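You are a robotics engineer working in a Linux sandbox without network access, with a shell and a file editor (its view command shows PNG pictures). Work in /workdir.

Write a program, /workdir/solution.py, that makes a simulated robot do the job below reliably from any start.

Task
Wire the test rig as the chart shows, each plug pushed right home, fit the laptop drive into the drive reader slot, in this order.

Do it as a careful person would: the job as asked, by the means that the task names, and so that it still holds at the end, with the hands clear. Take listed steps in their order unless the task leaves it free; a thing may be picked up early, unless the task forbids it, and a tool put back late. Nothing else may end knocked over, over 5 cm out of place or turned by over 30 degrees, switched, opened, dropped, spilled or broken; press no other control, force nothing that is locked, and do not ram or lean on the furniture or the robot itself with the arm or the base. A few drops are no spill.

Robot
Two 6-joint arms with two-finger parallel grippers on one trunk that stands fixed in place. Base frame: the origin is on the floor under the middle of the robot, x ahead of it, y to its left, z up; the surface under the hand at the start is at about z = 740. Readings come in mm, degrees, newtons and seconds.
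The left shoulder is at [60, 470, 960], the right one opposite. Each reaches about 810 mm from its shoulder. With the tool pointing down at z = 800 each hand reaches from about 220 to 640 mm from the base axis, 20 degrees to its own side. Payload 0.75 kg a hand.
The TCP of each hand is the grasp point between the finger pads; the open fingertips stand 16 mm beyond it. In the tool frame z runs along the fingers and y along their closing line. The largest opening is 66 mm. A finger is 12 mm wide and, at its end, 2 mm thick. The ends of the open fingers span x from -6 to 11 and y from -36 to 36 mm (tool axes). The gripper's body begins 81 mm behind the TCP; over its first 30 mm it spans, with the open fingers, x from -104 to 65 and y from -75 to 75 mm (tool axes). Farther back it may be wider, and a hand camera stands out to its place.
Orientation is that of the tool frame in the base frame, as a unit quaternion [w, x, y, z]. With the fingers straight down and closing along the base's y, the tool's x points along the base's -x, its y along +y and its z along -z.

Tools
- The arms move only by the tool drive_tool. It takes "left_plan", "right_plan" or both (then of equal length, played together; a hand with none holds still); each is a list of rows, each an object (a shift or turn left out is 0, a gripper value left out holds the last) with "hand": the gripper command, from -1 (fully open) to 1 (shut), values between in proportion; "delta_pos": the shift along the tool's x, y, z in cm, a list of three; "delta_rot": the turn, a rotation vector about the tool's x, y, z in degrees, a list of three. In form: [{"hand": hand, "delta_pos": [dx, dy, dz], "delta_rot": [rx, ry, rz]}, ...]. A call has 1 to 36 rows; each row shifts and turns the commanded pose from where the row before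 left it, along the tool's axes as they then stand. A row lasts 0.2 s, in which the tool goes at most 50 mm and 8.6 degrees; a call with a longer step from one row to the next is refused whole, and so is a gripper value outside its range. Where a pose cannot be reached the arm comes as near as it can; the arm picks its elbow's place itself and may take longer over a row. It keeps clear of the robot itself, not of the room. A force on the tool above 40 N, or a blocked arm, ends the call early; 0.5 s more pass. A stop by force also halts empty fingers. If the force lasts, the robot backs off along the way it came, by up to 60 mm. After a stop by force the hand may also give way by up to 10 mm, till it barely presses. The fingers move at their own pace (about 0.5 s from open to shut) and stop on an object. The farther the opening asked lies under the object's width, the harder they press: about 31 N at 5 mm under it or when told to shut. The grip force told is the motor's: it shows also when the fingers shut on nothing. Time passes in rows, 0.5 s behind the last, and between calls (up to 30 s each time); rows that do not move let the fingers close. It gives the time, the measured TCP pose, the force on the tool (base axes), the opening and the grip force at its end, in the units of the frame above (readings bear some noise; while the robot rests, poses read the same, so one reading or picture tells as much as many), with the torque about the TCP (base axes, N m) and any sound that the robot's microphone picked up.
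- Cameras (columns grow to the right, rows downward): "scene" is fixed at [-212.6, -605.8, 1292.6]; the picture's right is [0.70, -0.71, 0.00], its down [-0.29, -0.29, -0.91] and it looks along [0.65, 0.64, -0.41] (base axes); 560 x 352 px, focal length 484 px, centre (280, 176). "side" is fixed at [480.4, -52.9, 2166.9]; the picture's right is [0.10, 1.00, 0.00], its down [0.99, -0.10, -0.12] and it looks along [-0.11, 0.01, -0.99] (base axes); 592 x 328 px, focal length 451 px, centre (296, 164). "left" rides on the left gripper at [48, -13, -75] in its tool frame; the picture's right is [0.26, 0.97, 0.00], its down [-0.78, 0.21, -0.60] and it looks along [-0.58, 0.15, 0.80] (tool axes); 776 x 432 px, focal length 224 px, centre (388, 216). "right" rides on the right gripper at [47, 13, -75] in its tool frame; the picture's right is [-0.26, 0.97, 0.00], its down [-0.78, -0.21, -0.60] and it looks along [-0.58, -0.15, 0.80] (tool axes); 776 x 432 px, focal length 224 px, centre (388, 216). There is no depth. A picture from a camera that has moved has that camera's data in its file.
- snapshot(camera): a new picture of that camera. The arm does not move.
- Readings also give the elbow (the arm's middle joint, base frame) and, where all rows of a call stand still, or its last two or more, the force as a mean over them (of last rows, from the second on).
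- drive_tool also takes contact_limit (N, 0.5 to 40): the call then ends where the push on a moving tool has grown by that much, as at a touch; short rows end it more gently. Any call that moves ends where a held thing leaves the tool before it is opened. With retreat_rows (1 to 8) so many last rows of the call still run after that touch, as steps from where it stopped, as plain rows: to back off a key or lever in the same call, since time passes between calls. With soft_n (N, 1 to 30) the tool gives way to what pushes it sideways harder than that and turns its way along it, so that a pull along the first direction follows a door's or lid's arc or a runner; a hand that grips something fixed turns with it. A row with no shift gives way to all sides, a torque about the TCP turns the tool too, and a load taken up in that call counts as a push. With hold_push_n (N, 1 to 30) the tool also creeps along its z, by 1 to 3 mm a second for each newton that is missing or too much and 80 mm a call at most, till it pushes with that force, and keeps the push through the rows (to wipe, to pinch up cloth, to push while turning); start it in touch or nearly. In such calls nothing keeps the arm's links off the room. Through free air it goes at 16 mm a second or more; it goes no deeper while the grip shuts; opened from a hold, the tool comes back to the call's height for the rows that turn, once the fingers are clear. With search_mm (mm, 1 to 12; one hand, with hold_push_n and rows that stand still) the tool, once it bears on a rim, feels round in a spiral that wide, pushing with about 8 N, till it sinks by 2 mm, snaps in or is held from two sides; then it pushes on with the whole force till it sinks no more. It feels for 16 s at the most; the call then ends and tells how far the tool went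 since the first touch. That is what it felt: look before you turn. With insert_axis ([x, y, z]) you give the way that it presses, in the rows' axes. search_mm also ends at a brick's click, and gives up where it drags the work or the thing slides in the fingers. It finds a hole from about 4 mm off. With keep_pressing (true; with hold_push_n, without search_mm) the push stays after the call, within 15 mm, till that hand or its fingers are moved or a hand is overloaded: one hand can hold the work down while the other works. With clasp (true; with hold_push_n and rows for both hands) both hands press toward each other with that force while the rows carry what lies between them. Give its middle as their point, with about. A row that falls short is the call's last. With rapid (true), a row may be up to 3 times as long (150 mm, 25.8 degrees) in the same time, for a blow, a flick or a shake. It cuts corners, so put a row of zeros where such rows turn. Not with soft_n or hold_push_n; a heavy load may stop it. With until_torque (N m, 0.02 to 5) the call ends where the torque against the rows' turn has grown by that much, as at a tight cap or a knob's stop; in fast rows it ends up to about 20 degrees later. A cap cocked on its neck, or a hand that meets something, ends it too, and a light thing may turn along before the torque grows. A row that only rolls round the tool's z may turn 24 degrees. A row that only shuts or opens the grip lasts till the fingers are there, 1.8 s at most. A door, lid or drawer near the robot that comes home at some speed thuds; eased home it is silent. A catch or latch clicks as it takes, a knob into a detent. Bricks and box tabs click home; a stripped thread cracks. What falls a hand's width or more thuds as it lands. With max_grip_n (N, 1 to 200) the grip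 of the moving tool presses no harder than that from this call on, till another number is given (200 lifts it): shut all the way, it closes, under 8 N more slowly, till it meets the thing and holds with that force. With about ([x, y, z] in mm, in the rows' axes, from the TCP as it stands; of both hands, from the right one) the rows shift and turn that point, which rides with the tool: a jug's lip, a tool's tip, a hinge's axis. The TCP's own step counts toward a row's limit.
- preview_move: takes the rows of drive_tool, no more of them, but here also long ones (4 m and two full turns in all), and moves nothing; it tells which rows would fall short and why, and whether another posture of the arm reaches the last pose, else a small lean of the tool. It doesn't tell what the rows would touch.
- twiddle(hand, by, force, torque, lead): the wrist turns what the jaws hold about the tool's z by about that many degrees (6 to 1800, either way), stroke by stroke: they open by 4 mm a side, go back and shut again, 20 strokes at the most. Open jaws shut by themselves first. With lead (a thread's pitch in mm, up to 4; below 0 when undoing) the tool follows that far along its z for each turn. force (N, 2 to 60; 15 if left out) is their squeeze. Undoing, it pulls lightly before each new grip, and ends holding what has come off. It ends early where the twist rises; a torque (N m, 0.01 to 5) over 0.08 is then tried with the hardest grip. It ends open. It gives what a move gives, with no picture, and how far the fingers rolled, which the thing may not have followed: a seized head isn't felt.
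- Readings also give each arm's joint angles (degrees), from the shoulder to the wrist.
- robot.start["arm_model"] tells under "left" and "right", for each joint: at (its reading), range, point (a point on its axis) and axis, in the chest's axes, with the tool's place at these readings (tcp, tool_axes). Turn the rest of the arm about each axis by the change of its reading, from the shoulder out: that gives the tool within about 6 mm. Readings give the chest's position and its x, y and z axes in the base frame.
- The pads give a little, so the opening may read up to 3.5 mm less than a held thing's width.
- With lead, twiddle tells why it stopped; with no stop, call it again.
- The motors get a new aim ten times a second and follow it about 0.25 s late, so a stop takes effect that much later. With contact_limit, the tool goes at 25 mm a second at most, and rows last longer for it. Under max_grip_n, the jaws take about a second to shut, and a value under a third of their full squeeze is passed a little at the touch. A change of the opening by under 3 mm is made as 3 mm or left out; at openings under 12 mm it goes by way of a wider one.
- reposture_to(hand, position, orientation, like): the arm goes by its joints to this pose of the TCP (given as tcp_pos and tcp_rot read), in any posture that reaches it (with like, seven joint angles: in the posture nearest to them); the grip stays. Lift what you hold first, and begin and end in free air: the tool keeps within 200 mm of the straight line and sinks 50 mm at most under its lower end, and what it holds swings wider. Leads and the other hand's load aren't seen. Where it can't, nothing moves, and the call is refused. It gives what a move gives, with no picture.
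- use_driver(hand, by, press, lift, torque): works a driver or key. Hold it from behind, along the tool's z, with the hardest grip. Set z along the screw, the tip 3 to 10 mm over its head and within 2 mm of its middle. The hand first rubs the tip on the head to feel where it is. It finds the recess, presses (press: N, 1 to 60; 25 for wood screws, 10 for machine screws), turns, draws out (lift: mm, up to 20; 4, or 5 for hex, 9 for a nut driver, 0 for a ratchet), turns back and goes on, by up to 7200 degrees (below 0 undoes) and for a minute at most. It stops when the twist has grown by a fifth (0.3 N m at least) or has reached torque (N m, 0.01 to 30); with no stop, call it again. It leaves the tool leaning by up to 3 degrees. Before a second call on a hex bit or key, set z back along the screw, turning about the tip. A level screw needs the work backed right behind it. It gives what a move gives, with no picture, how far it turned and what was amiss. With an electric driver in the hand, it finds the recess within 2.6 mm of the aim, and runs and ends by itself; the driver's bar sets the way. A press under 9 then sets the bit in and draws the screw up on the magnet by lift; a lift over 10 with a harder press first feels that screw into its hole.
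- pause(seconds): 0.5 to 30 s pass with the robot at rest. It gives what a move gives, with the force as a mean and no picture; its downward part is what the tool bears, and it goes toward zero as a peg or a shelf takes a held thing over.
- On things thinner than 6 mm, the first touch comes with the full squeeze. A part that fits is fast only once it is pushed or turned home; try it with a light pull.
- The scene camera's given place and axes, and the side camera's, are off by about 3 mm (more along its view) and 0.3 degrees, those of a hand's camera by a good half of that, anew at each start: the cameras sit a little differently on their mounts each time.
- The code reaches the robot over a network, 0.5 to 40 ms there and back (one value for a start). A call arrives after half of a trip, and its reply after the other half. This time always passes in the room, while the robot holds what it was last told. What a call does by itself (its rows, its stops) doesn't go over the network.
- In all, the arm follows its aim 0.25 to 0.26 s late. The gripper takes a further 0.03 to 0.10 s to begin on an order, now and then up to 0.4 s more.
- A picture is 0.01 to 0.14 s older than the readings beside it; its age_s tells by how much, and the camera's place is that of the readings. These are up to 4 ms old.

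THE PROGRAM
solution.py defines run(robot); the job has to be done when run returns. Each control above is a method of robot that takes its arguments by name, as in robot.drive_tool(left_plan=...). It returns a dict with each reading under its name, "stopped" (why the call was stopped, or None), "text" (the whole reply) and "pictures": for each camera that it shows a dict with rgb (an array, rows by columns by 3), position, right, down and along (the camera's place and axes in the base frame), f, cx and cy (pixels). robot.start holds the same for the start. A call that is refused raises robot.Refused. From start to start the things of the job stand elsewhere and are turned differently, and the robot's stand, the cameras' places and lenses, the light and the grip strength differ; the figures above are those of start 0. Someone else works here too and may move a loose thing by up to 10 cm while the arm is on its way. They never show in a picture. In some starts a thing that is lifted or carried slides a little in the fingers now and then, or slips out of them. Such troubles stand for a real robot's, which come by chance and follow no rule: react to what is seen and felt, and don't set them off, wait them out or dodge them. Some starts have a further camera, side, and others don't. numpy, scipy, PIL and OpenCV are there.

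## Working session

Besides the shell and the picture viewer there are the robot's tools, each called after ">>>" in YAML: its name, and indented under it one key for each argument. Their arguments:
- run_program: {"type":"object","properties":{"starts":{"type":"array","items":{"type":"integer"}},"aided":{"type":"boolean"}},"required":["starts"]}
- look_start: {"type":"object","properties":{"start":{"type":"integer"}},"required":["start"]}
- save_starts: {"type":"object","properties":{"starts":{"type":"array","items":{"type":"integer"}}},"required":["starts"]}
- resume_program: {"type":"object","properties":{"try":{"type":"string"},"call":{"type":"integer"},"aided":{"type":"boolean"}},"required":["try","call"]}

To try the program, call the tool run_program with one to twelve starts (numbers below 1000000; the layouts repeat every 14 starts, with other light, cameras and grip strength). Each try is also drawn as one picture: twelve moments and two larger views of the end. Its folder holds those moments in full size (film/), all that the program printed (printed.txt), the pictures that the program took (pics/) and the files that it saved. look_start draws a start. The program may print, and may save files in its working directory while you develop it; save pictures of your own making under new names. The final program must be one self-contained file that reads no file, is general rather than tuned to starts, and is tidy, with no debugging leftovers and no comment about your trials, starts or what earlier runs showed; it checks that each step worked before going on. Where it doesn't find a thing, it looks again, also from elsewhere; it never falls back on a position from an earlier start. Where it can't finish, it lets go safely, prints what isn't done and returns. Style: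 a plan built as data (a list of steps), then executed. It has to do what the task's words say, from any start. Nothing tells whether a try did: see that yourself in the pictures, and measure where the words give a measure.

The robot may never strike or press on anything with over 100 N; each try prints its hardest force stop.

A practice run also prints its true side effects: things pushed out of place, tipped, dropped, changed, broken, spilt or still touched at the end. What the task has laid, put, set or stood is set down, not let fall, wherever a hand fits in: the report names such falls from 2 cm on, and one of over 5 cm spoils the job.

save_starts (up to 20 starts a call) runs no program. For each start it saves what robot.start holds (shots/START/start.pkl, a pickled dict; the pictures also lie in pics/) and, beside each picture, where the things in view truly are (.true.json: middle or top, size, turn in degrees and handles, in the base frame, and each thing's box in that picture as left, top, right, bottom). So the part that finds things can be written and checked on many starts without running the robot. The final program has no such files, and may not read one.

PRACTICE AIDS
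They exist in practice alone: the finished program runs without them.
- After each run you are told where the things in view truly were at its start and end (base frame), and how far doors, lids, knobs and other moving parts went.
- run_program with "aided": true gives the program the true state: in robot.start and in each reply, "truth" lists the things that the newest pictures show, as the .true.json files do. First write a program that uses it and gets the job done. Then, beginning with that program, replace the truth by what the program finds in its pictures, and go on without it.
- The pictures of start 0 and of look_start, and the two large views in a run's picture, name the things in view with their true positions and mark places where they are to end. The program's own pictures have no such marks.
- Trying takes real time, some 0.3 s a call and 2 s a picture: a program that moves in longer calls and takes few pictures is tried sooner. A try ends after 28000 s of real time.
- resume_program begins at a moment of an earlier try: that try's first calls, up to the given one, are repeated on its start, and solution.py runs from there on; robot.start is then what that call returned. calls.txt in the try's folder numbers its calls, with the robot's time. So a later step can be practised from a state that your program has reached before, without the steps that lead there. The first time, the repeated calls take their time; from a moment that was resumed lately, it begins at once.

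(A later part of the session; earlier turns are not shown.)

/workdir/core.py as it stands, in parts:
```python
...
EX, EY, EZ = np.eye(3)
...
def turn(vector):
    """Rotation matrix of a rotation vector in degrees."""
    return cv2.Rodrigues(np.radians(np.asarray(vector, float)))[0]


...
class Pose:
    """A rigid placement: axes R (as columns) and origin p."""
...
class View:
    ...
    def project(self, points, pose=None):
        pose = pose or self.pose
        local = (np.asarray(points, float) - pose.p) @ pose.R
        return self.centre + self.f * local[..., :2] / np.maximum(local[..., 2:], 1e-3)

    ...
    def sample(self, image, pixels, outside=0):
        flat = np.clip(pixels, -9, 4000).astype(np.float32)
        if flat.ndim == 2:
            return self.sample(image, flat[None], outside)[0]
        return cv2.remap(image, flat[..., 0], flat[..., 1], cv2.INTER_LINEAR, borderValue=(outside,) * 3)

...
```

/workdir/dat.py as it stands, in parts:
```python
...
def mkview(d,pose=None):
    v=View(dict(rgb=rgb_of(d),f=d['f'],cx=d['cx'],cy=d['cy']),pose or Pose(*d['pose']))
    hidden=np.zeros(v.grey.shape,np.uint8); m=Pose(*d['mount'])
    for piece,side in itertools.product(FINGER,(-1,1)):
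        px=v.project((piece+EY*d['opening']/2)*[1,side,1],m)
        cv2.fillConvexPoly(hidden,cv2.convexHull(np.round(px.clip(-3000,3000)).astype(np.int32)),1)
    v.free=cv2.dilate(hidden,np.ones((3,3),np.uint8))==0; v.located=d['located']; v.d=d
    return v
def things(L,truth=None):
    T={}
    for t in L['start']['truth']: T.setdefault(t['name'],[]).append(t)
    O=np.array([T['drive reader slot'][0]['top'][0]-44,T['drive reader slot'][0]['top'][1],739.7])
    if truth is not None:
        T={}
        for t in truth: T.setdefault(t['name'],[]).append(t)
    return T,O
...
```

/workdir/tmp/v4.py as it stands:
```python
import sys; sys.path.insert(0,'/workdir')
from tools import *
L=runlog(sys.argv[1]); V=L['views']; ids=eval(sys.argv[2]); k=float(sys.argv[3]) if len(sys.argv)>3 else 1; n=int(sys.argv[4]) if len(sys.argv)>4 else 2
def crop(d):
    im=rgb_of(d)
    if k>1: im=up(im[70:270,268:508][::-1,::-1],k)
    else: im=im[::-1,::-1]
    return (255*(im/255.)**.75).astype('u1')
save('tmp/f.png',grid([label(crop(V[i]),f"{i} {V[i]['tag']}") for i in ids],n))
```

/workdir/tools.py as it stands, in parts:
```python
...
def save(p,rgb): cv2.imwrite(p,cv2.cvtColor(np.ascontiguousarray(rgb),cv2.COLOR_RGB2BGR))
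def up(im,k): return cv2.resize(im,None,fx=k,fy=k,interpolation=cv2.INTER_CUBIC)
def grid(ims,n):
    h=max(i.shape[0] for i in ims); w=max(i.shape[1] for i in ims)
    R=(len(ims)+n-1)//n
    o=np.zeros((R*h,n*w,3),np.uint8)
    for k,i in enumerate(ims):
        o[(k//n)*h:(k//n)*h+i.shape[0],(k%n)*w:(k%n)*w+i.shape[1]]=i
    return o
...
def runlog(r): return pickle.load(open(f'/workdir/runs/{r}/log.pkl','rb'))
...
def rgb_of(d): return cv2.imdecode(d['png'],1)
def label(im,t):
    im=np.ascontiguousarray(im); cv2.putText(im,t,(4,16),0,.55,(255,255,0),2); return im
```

```bash
cd /workdir; cat runs/016_start0/printed.txt | cut -c1-220 | head -150
```

```text
== red 0 [-38.8, 343.3, 5.8] -28
 grip 10.4 [1.5, -1.1, 0.2, -0.4, 0.1, 0.4] held [-1.55, 0.43, -0.07, 0.4, 0.46, 0.48] q0.65
   pre [-1.16, 0.32, 0.21, 0.42, 0.06, 0.24] 0.85 [-1.39, 0.1, 0.74, 0.46, -0.83, -0.15] 0.89
   close [-1.34, 0.32, 0.29, 0.41, 0.19, 0.24] 0.83 [-1.91, 0.03, 1.12, 0.46, -0.55, -0.11] 0.89
  peck (0, 0) [[-2.4, 0.4, 0.1], [1.3, 0.1, -0.5], [2.8, 0.1, -0.5]] [-4.0, 1.0, 2.0]
  press 4 [-6.4, 0.2, -0.4] [-4.0, -0.0, 1.0] []
  press 8 [-5.8, 0.0, -0.3] [-5.0, -1.0, -0.0] []
  press 12 [-4.3, -0.0, -0.5] [-12.0, 3.0, -0.0] []
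  press 16 [-3.4, 0.3, -0.5] [-14.0, 2.0, 0.0] []
  press 20 [0.1, 0.3, -0.3] [-11.0, -0.0, -4.0] ['heard: snap']
   in [-1.85, 0.23, 0.11, 0.39, 0.8, 0.38] 0.75 [-2.54, -0.1, 1.5, 0.43, -0.14, 0.09] 0.91
  relax [0.7, 0.1, -0.8] [-2.0, -0.0, 2.0]
  open [2.0, 0.6, -0.2]
  after [1.0, -0.2, -0.4, 0.1, 0.6, 0.6] 1.00
== red 1 [-77.1, 255.8, 5.8] -7
 grip 10.6 [-0.4, 0.6, -0.4, -0.8, -1.0, -0.1] held [0.22, -0.0, 0.39, 0.62, 0.45, -0.22] q0.86
   pre [0.5, -0.04, 0.44, 0.61, 0.22, -0.33] 0.88 [0.72, -0.03, 0.38, 0.58, -0.39, -0.45] 0.88
   close [0.39, 0.09, 0.61, 0.61, -0.01, -0.08] 0.88 [0.12, 0.03, 0.88, 0.59, -0.3, -0.16] 0.88
  peck (0, 0) [[-2.7, -0.2, 0.3], [0.8, -0.3, 0.1], [1.9, -0.8, 0.3]] [-4.0, 2.0, 0.0]
   blocked [0.35, 0.1, 0.61, 0.6, 0.06, -0.08] 0.88 [-0.02, 0.03, 0.94, 0.58, -0.01, -0.11] 0.88
  peck (0, 0.8) [[-0.9, -0.5, 2.1], [0.9, -0.9, 1.7], [1.6, -2.0, 1.1]] [-3.0, 4.0, -0.0]
   blocked [0.37, 0.12, 0.63, 0.6, -0.04, -0.04] 0.88 [0.03, 0.05, 0.98, 0.57, -0.37, -0.12] 0.88
  peck (0, -0.8) [[-1.7, -0.7, 0.5], [1.3, -0.1, 0.2], [2.2, -0.1, -0.0]] [-5.0, 5.0, 1.0]
  press 4 [-7.4, 0.1, 0.1] [-4.0, 3.0, -2.0] []
  press 8 [-6.6, 0.0, 0.2] [-1.0, -5.0, -1.0] []
  press 12 [-5.0, -0.1, 0.2] [-8.0, 2.0, -3.0] []
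  press 16 [-3.9, -0.0, 0.4] [-15.0, 6.0, -1.0] []
  press 20 [-0.4, -0.0, 0.5] [-13.0, 2.0, -4.0] ['heard: snap']
   in [0.4, 0.02, 0.65, 0.61, -0.11, -0.14] 0.88 [0.06, -0.08, 1.06, 0.56, -0.71, -0.3] 0.88
  relax [0.0, -0.4, -0.1] [-3.0, 6.0, -1.0]
  open [0.2, -0.5, -0.1]
  after [0.8, -0.0, 0.0, -0.1, 0.8, -0.3] 1.00
== black 0 [-8.6, 506.4, 5.4] -23
NL black gripped;  grip 18.8 [0.1, -0.5, 0.1, -0.3, -1.0, 0.0] held [0.73, 0.11, -0.1, -0.24, 0.66, -0.02] q0.96
NL black pre;    pre [0.23, 0.04, 0.06, -0.35, 1.12, -0.09] 0.90 [-0.47, -0.02, 0.46, -0.12, 2.13, 0.09] 0.96
NL black close;    close [0.25, 0.07, 0.03, -0.34, 1.1, -0.08] 0.88 [-0.31, 0.06, 0.37, -0.13, 1.92, 0.16] 0.88
  peck (0, 0) [[-2.9, 1.3, 0.2], [1.3, -0.3, -0.5], [2.9, -1.1, -0.7]] [-7.0, 3.0, 3.0]
  press 4 [-6.8, -1.0, -0.5] [-7.0, 2.0, 1.0] []
  press 8 [-6.3, -0.7, -0.3] [-9.0, 1.0, 1.0] []
  press 12 [-5.6, -0.7, -0.3] [-10.0, 2.0, -1.0] []
  press 16 [-4.4, -0.5, -0.5] [-17.0, 4.0, -3.0] []
  press 20 [-0.1, -0.7, -0.4] [-13.0, 2.0, -6.0] ['heard: snap']
NL black in;    in [0.33, 0.11, -0.01, -0.29, 0.97, -0.02] 0.68 [0.02, 0.03, 0.95, -0.25, -0.33, -0.1] 0.68
  relax [0.1, -0.7, -0.6] [-1.0, -0.0, 0.0]
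  open [0.3, -0.8, -0.7]
  after [3.9, -0.5, 0.3, 0.1, -1.2, 0.2] 0.50
== black 1 [-53.3, 423.0, 5.5] 34
 grip 19.2 [-0.2, 0.2, -0.1, -0.8, -0.9, 0.1] held [-0.66, 0.42, 0.24, 1.44, 0.44, 1.69] q0.91
   pre [-0.84, 0.4, 0.32, 1.45, 0.68, 1.86] 1.00 [-0.99, 0.42, 0.4, 1.49, 0.92, 1.94] 0.98
   close [-0.79, 0.42, 0.32, 1.4, 0.6, 1.8] 0.91 [-0.94, 0.44, 0.42, 1.39, 0.79, 1.88] 0.91
  peck (0, 0) [[-1.5, 0.5, -0.6], [0.4, -0.5, 0.8], [1.3, -1.1, 0.2]] [-4.0, 2.0, 3.0]
   blocked [-0.78, 0.51, 0.16, 1.47, 1.24, 1.69] 0.94 [-0.88, 0.51, 0.12, 1.54, 1.68, 1.75] 0.94
  peck (0, 0.8) [[-0.8, 0.4, 0.4], [0.5, -0.4, 0.2], [1.4, -1.3, 0.3]] [-7.0, 6.0, 2.0]
   blocked [-0.79, 0.51, 0.18, 1.48, 1.22, 1.55] 0.94 [-0.92, 0.45, 0.16, 1.51, 1.72, 1.52] 0.94
  peck (0, -0.8) [[-2.0, 1.2, -1.2], [1.1, -1.1, 0.4], [1.3, -1.4, 0.1]] [-7.0, 7.0, 3.0]
   blocked [-0.76, 0.58, 0.14, 1.48, 1.22, 1.51] 0.94 [-0.86, 0.52, 0.09, 1.54, 1.72, 1.47] 0.94
  peck (0.8, 0) [[-1.4, 1.0, 1.0], [1.0, -0.2, 0.4], [1.6, -0.5, 0.2]] [-6.0, 6.0, 2.0]
   blocked [-0.75, 0.56, 0.17, 1.44, 1.11, 1.36] 0.92 [-0.83, 0.48, 0.1, 1.41, 1.57, 1.27] 0.92
  peck (-0.8, 0) [[-2.8, -2.3, -0.9], [0.6, -1.9, 0.1], [0.8, -2.8, -0.7]] [-6.0, 3.0, 2.0]
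   blocked [-0.71, 0.55, 0.13, 1.47, 1.07, 1.29] 0.91 [-0.78, 0.46, 0.03, 1.42, 1.58, 1.17] 0.91
  peck (0.8, 0.8) [[-2.5, 1.8, -0.4], [0.9, 0.6, 0.4], [1.9, -0.5, 0.5]] [-7.0, 6.0, 1.0]
   blocked [-0.77, 0.57, 0.17, 1.48, 1.2, 1.25] 0.94 [-1.0, 0.44, 0.21, 1.45, 1.84, 1.14] 0.94
  peck (-0.8, -0.8) [[-1.7, -0.9, -0.2], [1.0, -1.2, 0.2], [1.2, -1.2, -0.1]] [5.0, -11.0, 7.0]
   blocked [-0.79, 0.59, 0.18, 1.47, 1.19, 1.22] 0.92 [-1.11, 0.43, 0.26, 1.44, 2.0, 1.1] 0.92
  peck (-0.8, 0.8) [[-4.1, 0.2, 0.1], [0.6, -2.8, 2.5], [0.7, -4.5, 1.5]] [-23.0, 23.0, 4.0]
   blocked [-0.7, 0.64, 0.15, 1.42, 0.99, 1.21] 0.91 [-0.81, 0.47, 0.11, 1.3, 1.45, 0.99] 0.91
  peck (0.8, -0.8) [[-1.6, 1.2, -1.3], [0.9, 1.4, -1.6], [1.1, 1.3, -1.7]] [6.0, -9.0, 5.0]
   blocked [-0.78, 0.55, 0.19, 1.5, 1.15, 1.09] 0.91 [-1.0, 0.39, 0.21, 1.45, 1.8, 0.92] 0.90
  peck (0, 1.6) [[-2.8, -0.2, 1.1], [0.8, -0.5, 0.0], [1.2, -0.6, 0.1]] [-10.0, 8.0, 3.0]
   blocked [-0.79, 0.6, 0.21, 1.43, 1.12, 1.14] 0.92 [-0.96, 0.44, 0.24, 1.33, 1.6, 0.95] 0.94
  peck (0, -1.6) [[-1.1, -0.9, -0.8], [0.8, -0.6, -1.6], [0.9, -1.1, -1.5]] [-5.0, 6.0, 4.0]
   blocked [-0.75, 0.6, 0.19, 1.45, 1.01, 1.1] 0.91 [-0.85, 0.44, 0.19, 1.33, 1.36, 0.88] 0.92
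  open [-23.6, -1.4, -0.1]
  after [4.8, 0.0, 0.1, 0.1, 0.3, -0.2] 0.18
== blue 0 [-26.8, 64.7, 4.9] -5
 grip 15.0 [0.2, 1.0, -0.0, 0.1, 0.0, -0.3] held [0.37, -0.13, 0.22, -0.02, -0.88, 1.0] q0.91
   pre [0.34, -0.14, 0.27, -0.06, -1.02, 0.87] 0.90 [-0.11, -0.13, 0.56, -0.16, -0.56, 0.68] 0.92
   close [0.29, -0.18, 0.34, -0.05, -1.23, 0.77] 0.90 [-0.43, -0.13, 0.84, -0.19, -0.66, 0.53] 0.88
  peck (0, 0) [[-1.9, -0.5, 0.5], [1.3, 0.5, -0.3], [2.1, 1.2, -0.6]] [-6.0, -3.0, 3.0]
  press 4 [-8.3, 1.2, -0.6] [-6.0, -0.0, 1.0] []
  press 8 [-6.7, 0.5, -0.4] [-10.0, -2.0, -0.0] []
  press 12 [-5.5, -0.0, -0.5] [-7.0, 1.0, -1.0] []
  press 16 [-4.1, -0.1, -0.6] [-15.0, -4.0, -1.0] []
  press 20 [0.4, -0.4, -0.4] [-10.0, 1.0, -4.0] ['heard: snap']
   in [0.29, -0.0, 0.32, -0.01, -1.46, 0.67] 0.74 [-0.5, -0.14, 1.17, 0.01, -1.78, 0.23] 0.90
  relax [0.3, -0.2, -0.4] [-2.0, -2.0, 0.0]
  open [0.3, -0.1, -0.2]
  after [-0.0, -0.2, 0.2, -0.2, -0.5, -0.5] 1.00
== green 0 [-47.6, 19.6, 6.5] 163
NL green above; NL green near; NL green gripped;  grip 0.0 [0.5, 3.2, 31.1, 4.6, -1.5, 5.5] held [0.28, 5.6, -30.72, 4.74, -0.37, -5.4] q0.00
   pre [0.28, 5.6, -30.72, 4.74, -0.37, -5.4] 0.00 [0.28, 5.6, -30.72, 4.74, -0.37, -5.4] 0.00
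   close [0.28, 5.6, -30.72, 4.74, -0.37, -5.4] 0.00 [0.28, 5.6, -30.72, 4.74, -0.37, -5.4] 0.00
  peck (0, 0) [[-1.7, 0.7, 0.7], [1.2, 0.8, -0.5], [3.8, 1.9, -1.3]] [-0.0, 1.0, -0.0]
  press 4 [-7.6, 0.0, 0.2] [0.0, 0.0, -1.0] []
  press 8 [0.2, -4.7, 3.0] [0.0, 1.0, 0.0] []
  press 12 [8.0, -7.2, 7.1] [-5.0, 1.0, -0.0] []
  press 16 [8.2, -7.4, 6.9] [-17.0, -2.0, 0.0] []
  press 20 [8.3, -7.5, 6.9] [-19.0, -4.0, -0.0] []
  press 24 [8.3, -7.6, 6.7] [-23.0, -4.0, 0.0] []
  press 28 [7.6, -6.0, 6.7] [7.0, 9.0, -1.0] ['stopped in row 3 (right hand): the force on the tool passed its limit at 40 N (the readings are from after the stop); the commanded pose is now the measured one']
   in [0.28, 5.6, -30.72, 4.74, -0.37, -5.4] 0.00 [0.28, 5.6, -30.72, 4.74, -0.37, -5.4] 0.00
  relax [7.6, -6.2, 6.3] [1.0, 3.0, 3.0]
  open [6.6, -4.8, 6.0]
  after [0.0, 0.0, 0.0, 0.0, 0.0, 0.0] 0.00
== blue 1 [-44.8, -14.4, 4.9] -32
NL blue gripped;  grip 14.8 [-0.7, 1.1, 0.1, 0.2, -0.4, -0.1] held [1.35, -0.83, 0.15, -0.02, -0.05, -1.51] q0.87
   pre [1.35, -0.68, 0.16, -0.02, 0.06, -1.46] 0.88 [1.1, -0.63, 0.29, -0.09, 0.44, -1.5] 0.88
   close [1.41, -0.67, 0.24, -0.03, -0.18, -1.44] 0.88 [1.02, -0.59, 0.52, -0.09, 0.04, -1.44] 0.86
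  peck (0, 0) [[-2.5, -0.7, -1.2], [1.0, 0.0, -0.2], [2.0, 0.3, -0.1]] [-6.0, -1.0, 2.0]
   blocked [1.38, -0.67, 0.26, -0.01, -0.05, -1.36] 0.88 [0.62, -0.53, 0.76, -0.14, 0.66, -1.44] 0.86
  peck (0, 0.8) [[-2.0, -0.1, 1.1], [1.1, 1.4, 0.8], [1.0, 2.7, -2.2]] [-8.0, -4.0, 2.0]
   blocked [1.4, -0.68, 0.28, -0.02, -0.32, -1.34] 0.88 [0.85, -0.57, 0.7, -0.03, -0.15, -1.32] 0.88
  peck (0, -0.8) [[-0.9, -0.0, 1.1], [1.2, 1.7, 0.0], [1.3, 2.6, -1.5]] [6.0, 6.0, 4.0]
   blocked [1.31, -0.75, 0.3, -0.01, -0.25, -1.3] 0.88 [0.37, -0.55, 0.94, -0.1, 0.44, -1.35] 0.88
  peck (0.8, 0) [[-2.1, 2.0, -0.8], [0.4, 1.7, -0.3], [1.3, 1.3, -1.4]] [-8.0, -4.0, -1.0]
   blocked [1.37, -0.78, 0.3, -0.01, -0.32, -1.31] 0.88 [0.52, -0.6, 0.93, -0.06, 0.12, -1.35] 0.88
  peck (-0.8, 0) [[-1.9, -1.2, -0.9], [0.9, -1.4, -0.5], [2.8, -0.4, -0.3]] [-5.0, -2.0, -0.0]
  press 4 [-7.6, -0.4, -0.3] [-3.0, 0.0, -2.0] []
  press 8 [-7.3, -0.5, -0.2] [-8.0, -1.0, -3.0] []
  press 12 [-6.6, -0.6, -0.2] [-5.0, 2.0, -3.0] []
  press 16 [-5.2, -0.8, -0.2] [-15.0, -3.0, -4.0] []
  press 20 [-2.6, -1.0, -0.1] [-11.0, -0.0, -6.0] []
  press 24 [-0.4, -1.1, -0.3] [-21.0, -4.0, -4.0] ['heard: snap']
   in [1.24, -0.81, 0.21, -0.01, -0.07, -1.41] 0.72 [0.57, -0.64, 1.16, -0.07, -0.61, -1.37] 0.88
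  relax [-0.6, -0.8, -0.3] [1.0, 2.0, 0.0]
  open [-0.9, -0.6, -0.4]
  after [-0.4, 0.1, 0.5, 1.0, 0.3, 0.0] 1.00
== green 1 [-40.0, -75.7, 6.5] -8
 grip 13.9 [-0.0, 0.6, -0.1, 0.1, -0.4, -0.4] held [0.03, -0.09, 0.03, -0.32, 0.35, 0.4] q0.77
   pre [0.12, -0.16, 0.05, -0.27, 0.45, 0.26] 0.75 [-0.26, -0.14, 0.24, -0.32, 1.06, 0.1] 0.75
   close [0.06, -0.18, 0.1, -0.23, 0.34, 0.23] 0.75 [-0.42, -0.14, 0.37, -0.22, 0.95, 0.04] 0.75
  peck (0, 0) [[-1.8, -0.1, -0.6], [1.6, -0.5, 0.2], [3.0, -0.6, -0.2]] [-1.0, 0.0, -1.0]
  press 4 [-10.5, -0.0, -0.1] [2.0, 3.0, -1.0] []
  press 8 [-9.2, -0.2, 0.0] [-2.0, 2.0, -2.0] []
  press 12 [-7.3, -0.4, -0.3] [-5.0, 1.0, -4.0] []
  press 16 [-5.8, -0.4, -0.2] [-9.0, 1.0, -2.0] []
  press 20 [-4.3, -0.6, -0.2] [-14.0, -1.0, -2.0] []
  press 24 [-0.4, -0.6, -0.0] [-17.0, -2.0, -6.0] ['heard: snap']
   in [0.08, -0.11, 0.14, -0.31, 0.18, 0.31] 0.77 [-0.24, -0.06, 0.44, -0.33, 0.09, 0.26] 0.77
  relax [-0.2, -0.4, -0.2] [2.0, 4.0, 4.0]
  open [-0.3, -0.6, -0.0]
  after [-0.5, -0.3, 0.2, 0.4, 0.8, -0.0] 1.00
```

```bash
cd /workdir; python -c "
from tools import *
L=runlog('016_start0'); print([(i,v['tag']) for i,v in enumerate(L['views']) if 'survey' in v['tag'] or 'above' in v['tag']])"; python tmp/v4.py 016_start0 "[i for i,v in enumerate(V) if 'survey' in v['tag']][1:]+[len(V)-1]" 1 2
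```

```text
[(3, 'red survey'), (4, 'red above'), (11, 'red survey'), (12, 'red above'), (21, 'black survey'), (22, 'black above'), (29, 'black survey'), (30, 'black above'), (50, 'blue survey'), (51, 'blue above'), (58, 'green survey'), (59, 'green above'), (66, 'blue survey'), (67, 'blue above'), (78, 'green survey'), (79, 'green above')]
```

View /workdir/tmp/f.png

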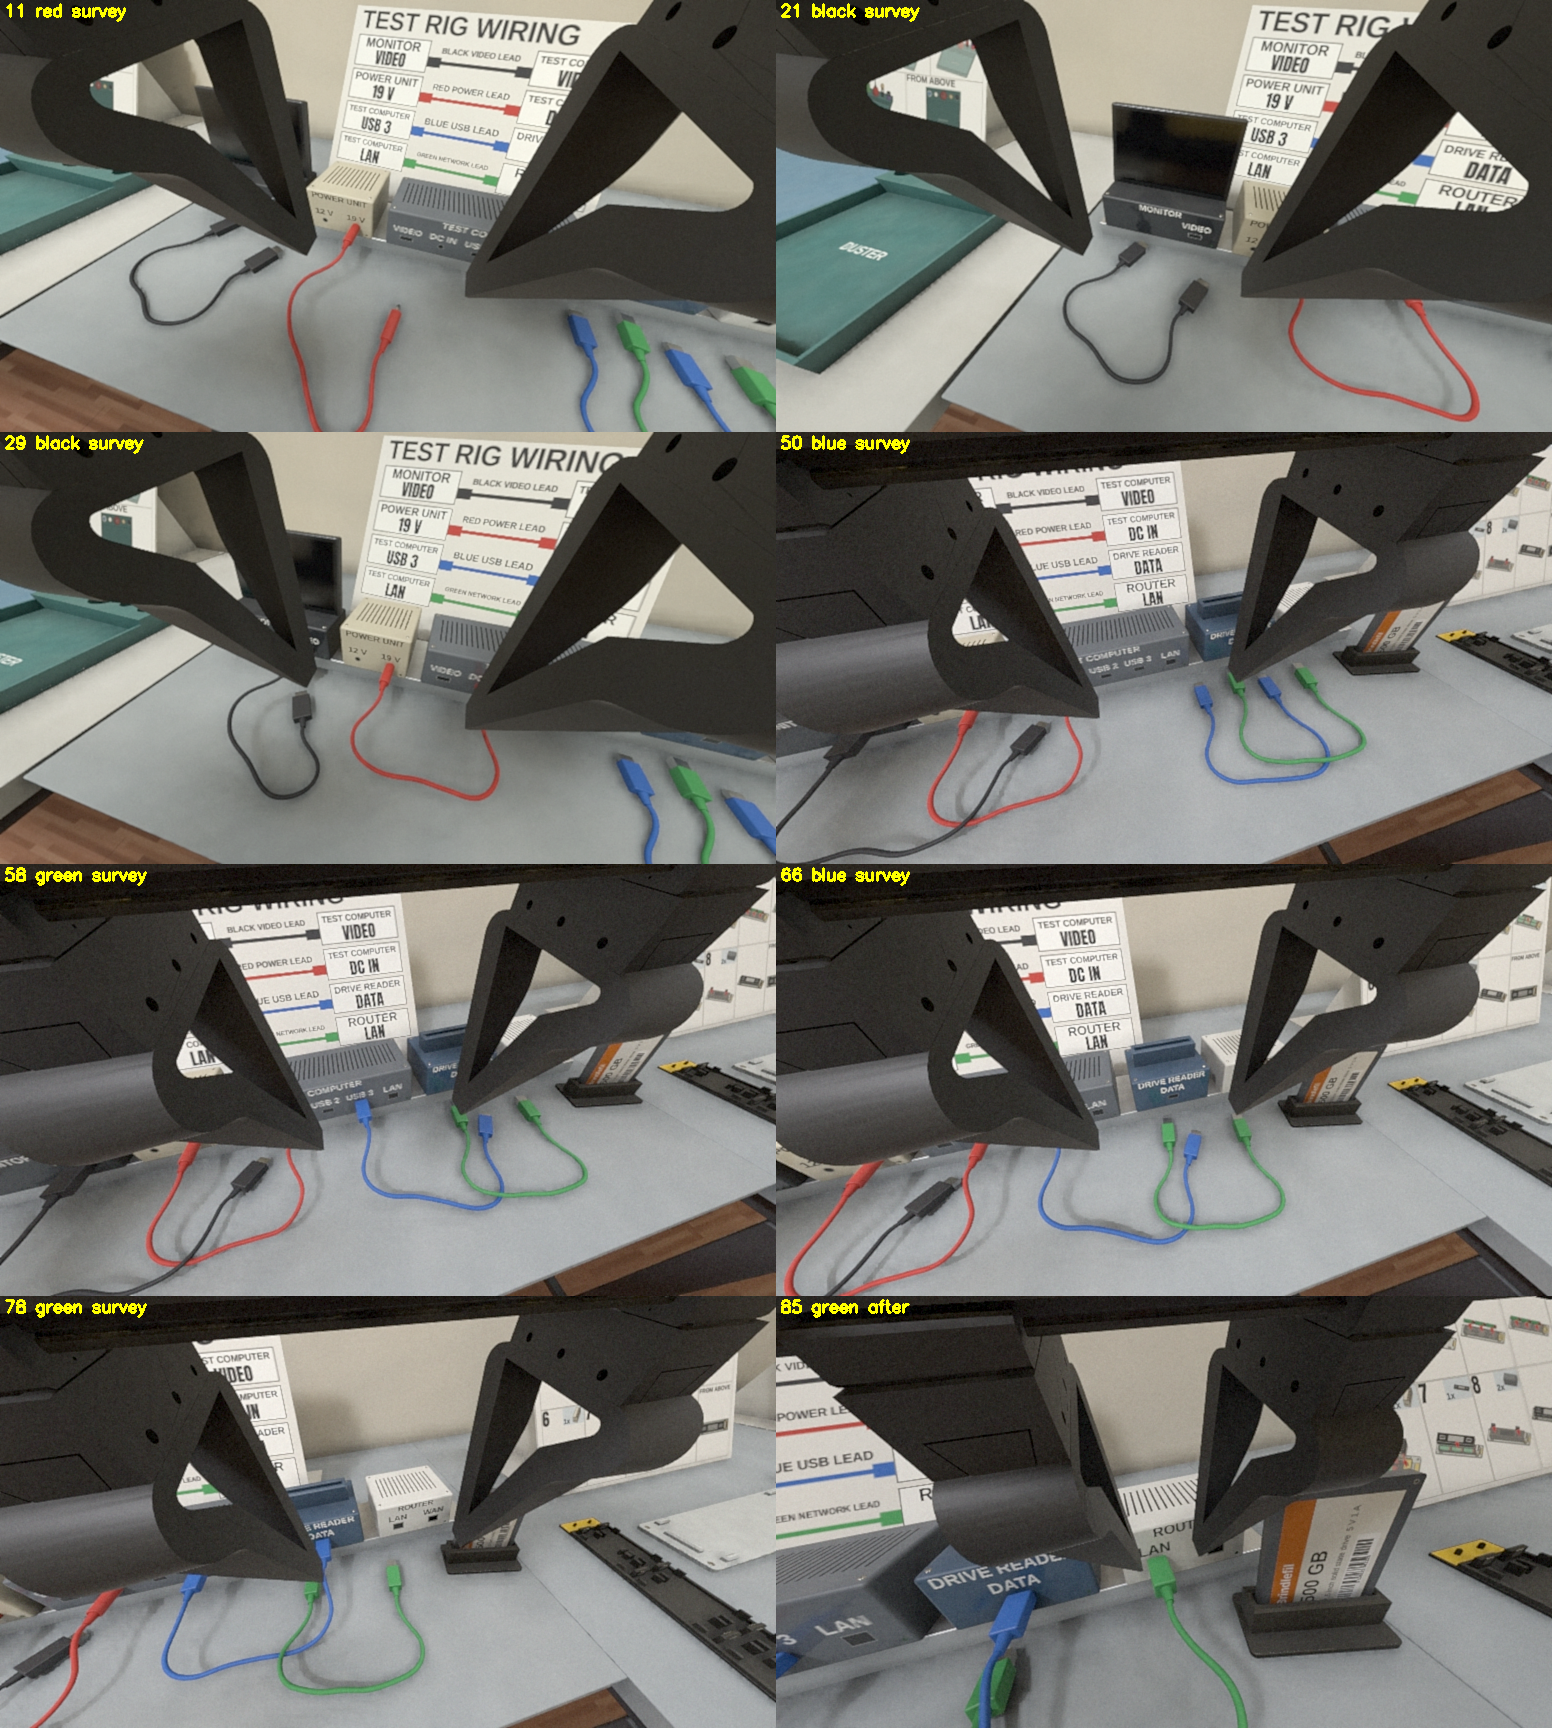

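```bash
cd /workdir; cat > an18.py <<'E'
from dat import *
ims=[]
for r,tags in (('013_start112',['survey','drive above']),('013_start100',['drive survey']),('013_start104',['drive above'])):
  L=runlog(r); T,O=things(L); t=T['laptop drive'][0]
  if r.endswith('112'): print(t,T['drive holder'],T['drive reader slot'])
  P=Pose(turn(EZ*(t['yaw']+90)),np.array(t['centre'])-O)
  for tag in tags:
    d=[d for d in L['views'] if d['tag']==tag][-1]; v=mkview(d)
    Y,Z=np.meshgrid(np.arange(50,-50,-.25),np.arange(60,-60,-.25))
    im=(255*(v.sample(v.rgb,v.project(P(np.stack([0*Y-3.5,Y,Z],-1))))/255)**.7).astype('u1')
    for z in range(-50,60,10): cv2.line(im,(0,(60-z)*4),(12 if z else 30,(60-z)*4),(255,255,0))
    for y in range(-40,50,10): cv2.line(im,((50-y)*4,0),((50-y)*4,12 if y else 30),(255,255,0))
    ims.append(im)
L=runlog('016_start0'); T,O=things(L); t=T['laptop drive'][0]; P=Pose(turn(EZ*(t['yaw']+90)),np.array(t['centre'])-O)
v=mkview(L['views'][85]); im=(255*(v.sample(v.rgb,v.project(P(np.stack([0*Y-3.5,Y,Z],-1))))/255)**.7).astype('u1'); ims.append(im)
L=runlog('013_start112')
for i in (18,27,34): ims.append((255*(rgb_of(L['views'][i])[::-1,::-1]/255)**.7).astype('u1')[:,{18:376,27:188,34:188}[i]:][:,:400])
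save('tmp/f.png',grid(ims,4))
E
python an18.py
```

```text
{'name': 'laptop drive', 'centre': [448.0, -382.0, 795.0], 'size': [70.0, 7.0, 100.0], 'yaw': -103.0, 'tilt': 0, 'foot_top_z': [745.0, 845.0]} [{'name': 'drive holder', 'centre': [448.0, -382.0, 753.0], 'size': [90.0, 48.0, 27.0], 'yaw': -103.0, 'tilt': 0, 'foot_top_z': [740.0, 767.0]}] [{'name': 'drive reader slot', 'top': [542.0, -195.0, 811.0], 'size': [73.0, 10.0], 'yaw': -90.0}]
```

View /workdir/tmp/f.png

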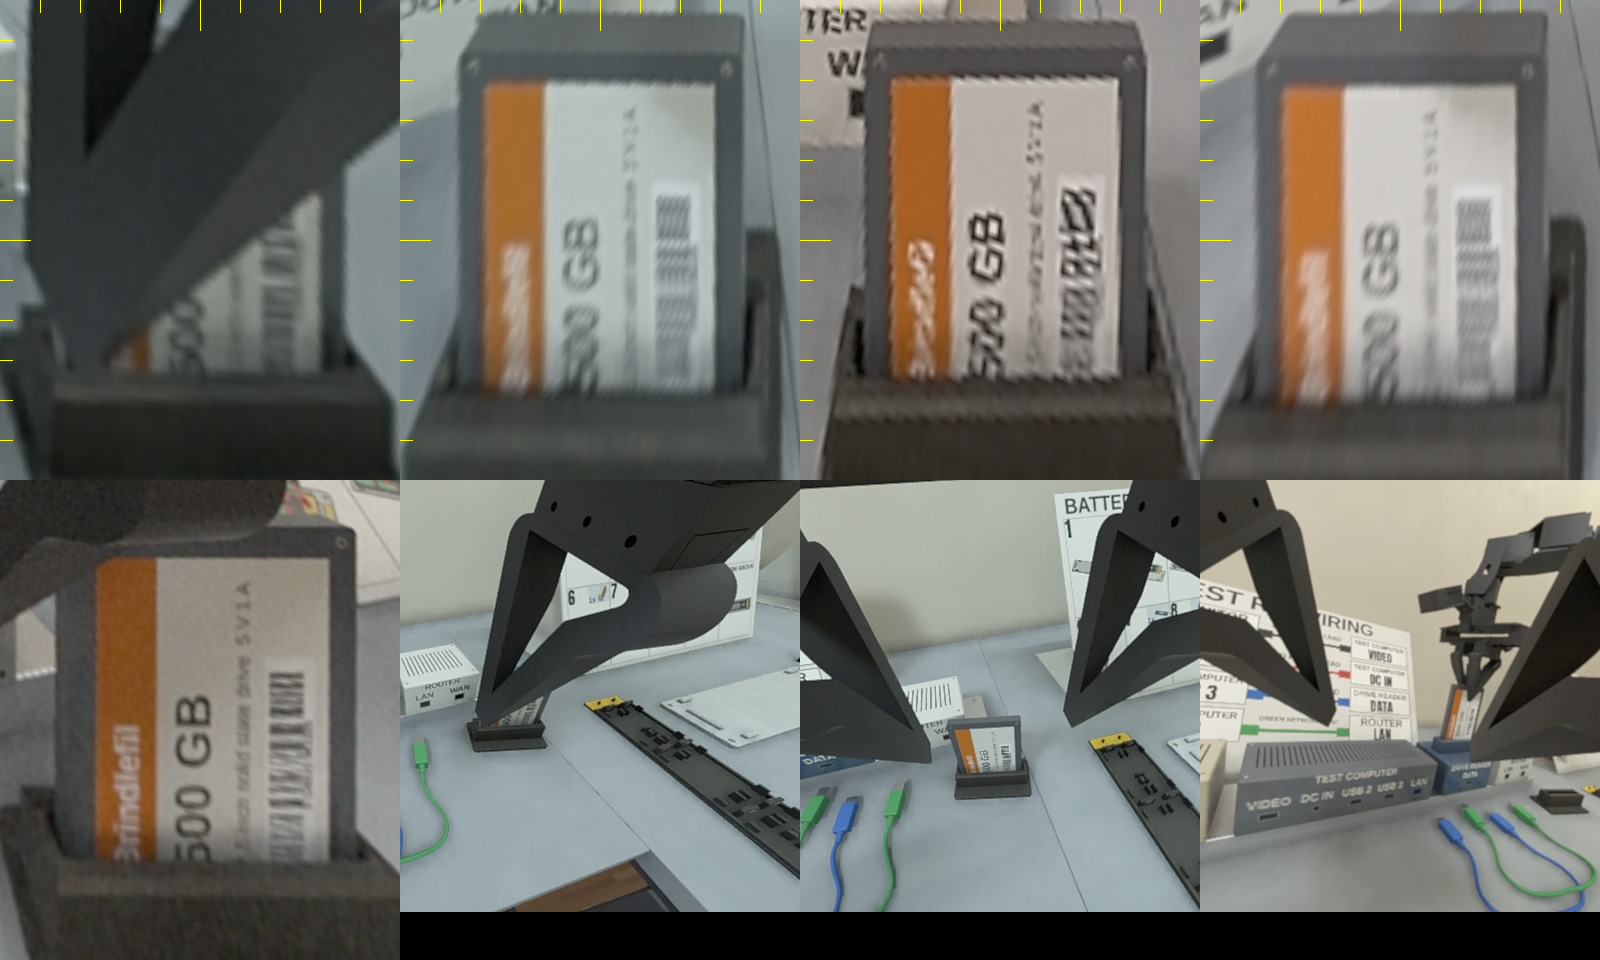

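```bash
cd /workdir; python - <<'E'
from tools import *
ims=[]
for r in ('013_start112','013_start104'):
    L=runlog(r)
    for tag in ('drive down','drive lifted','drive over'):
        d=[d for d in L['views'] if d['tag']==tag][-1]
        ims.append(label((255*(up(rgb_of(d)[20:290,255:520][::-1,::-1],2)/255.)**.65).astype('u1'),tag))
save('tmp/f.png',grid(ims,3))
E
```

```text
(no output)
```

View /workdir/tmp/f.png

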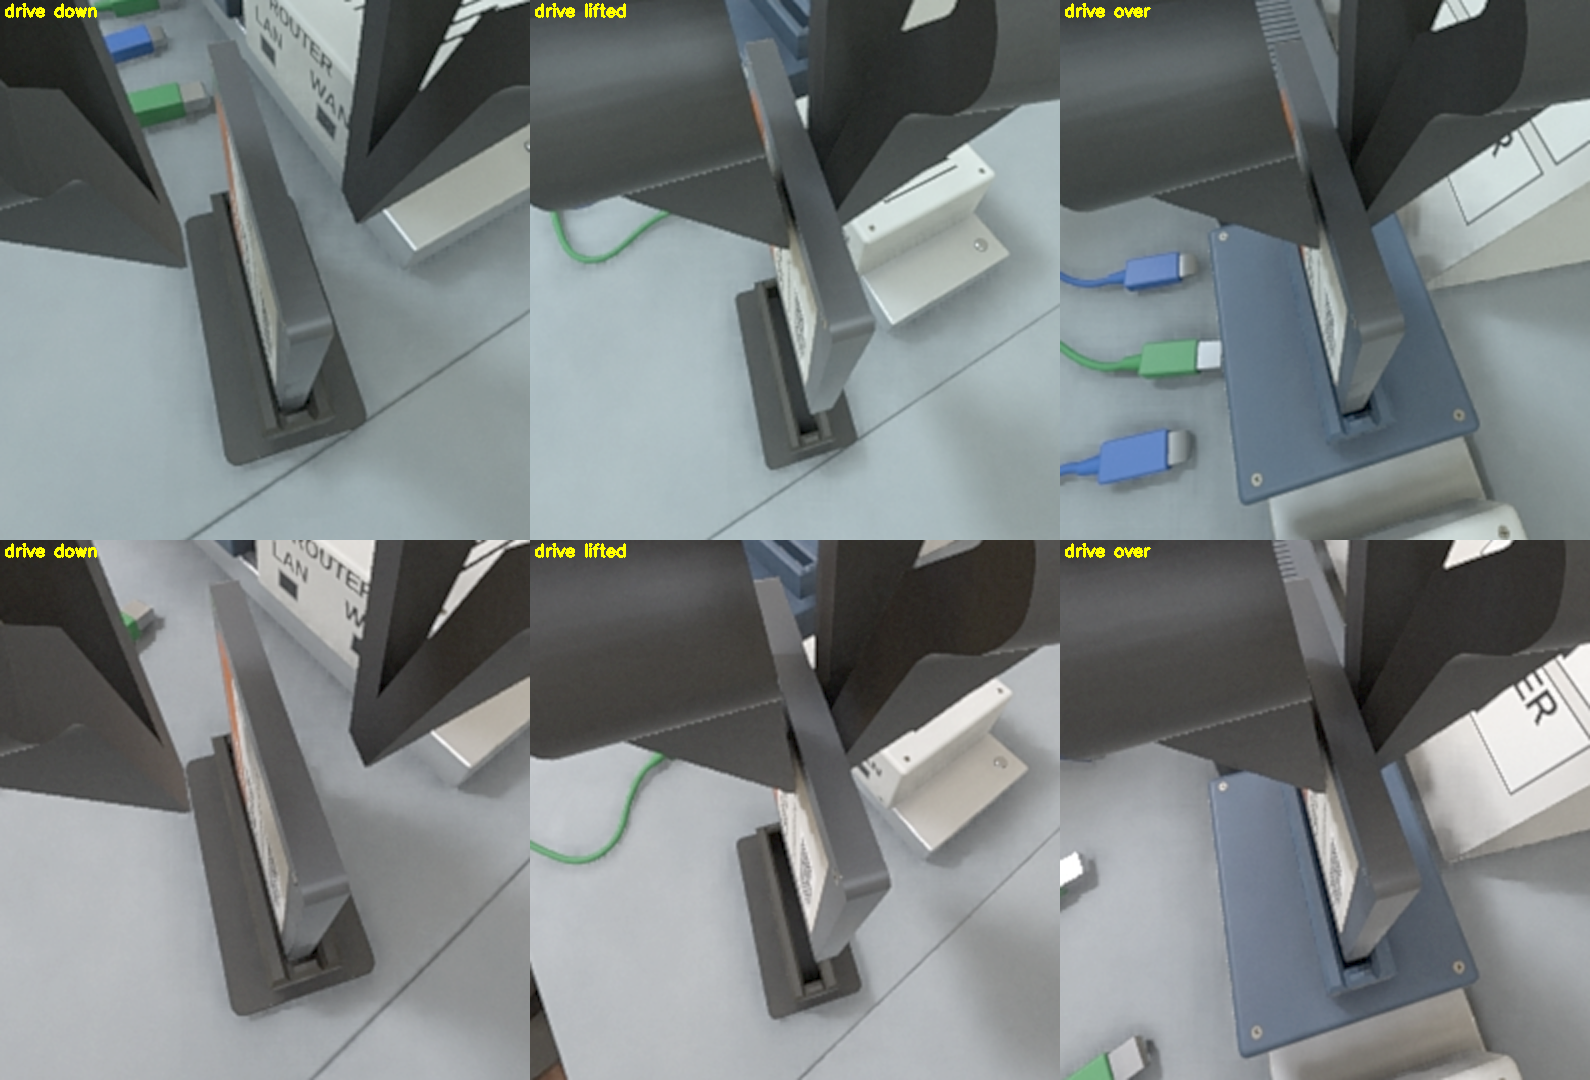

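```bash
cd /workdir; cat > an19.py <<'E'
from dat import *
ims=[]
for r,i,z in (('013_start112',18,71),('016_start0',66,71),('013_start112',33,71),('013_start104',31,71),('013_start112',18,91),('016_start0',66,91),('013_start112',33,91),('013_start104',31,91)):
    L=runlog(r); d=L['views'][i]; v=mkview(d); print(d['tag'])
    X,Y=np.meshgrid(np.arange(105,-15,-.3),np.arange(60,-60,-.3),indexing='ij')
    im=(255*(v.sample(v.rgb,v.project(np.stack([X,Y,0*X+z],-1)))/255)**.6).astype('u1')
    for x in (0,44,88): cv2.line(im,(0,int((105-x)/.3)),(400,int((105-x)/.3)),(255,255,0))
    for y in (-49,-36.5,0,36.5,49): cv2.line(im,(int((60-y)/.3),0),(int((60-y)/.3),400),(255,255,0))
    ims.append(im)
save('tmp/f.png',grid(ims,4))
E
python an19.py
```

```text
survey
blue survey
drive over
drive over
survey
blue survey
drive over
drive over
```

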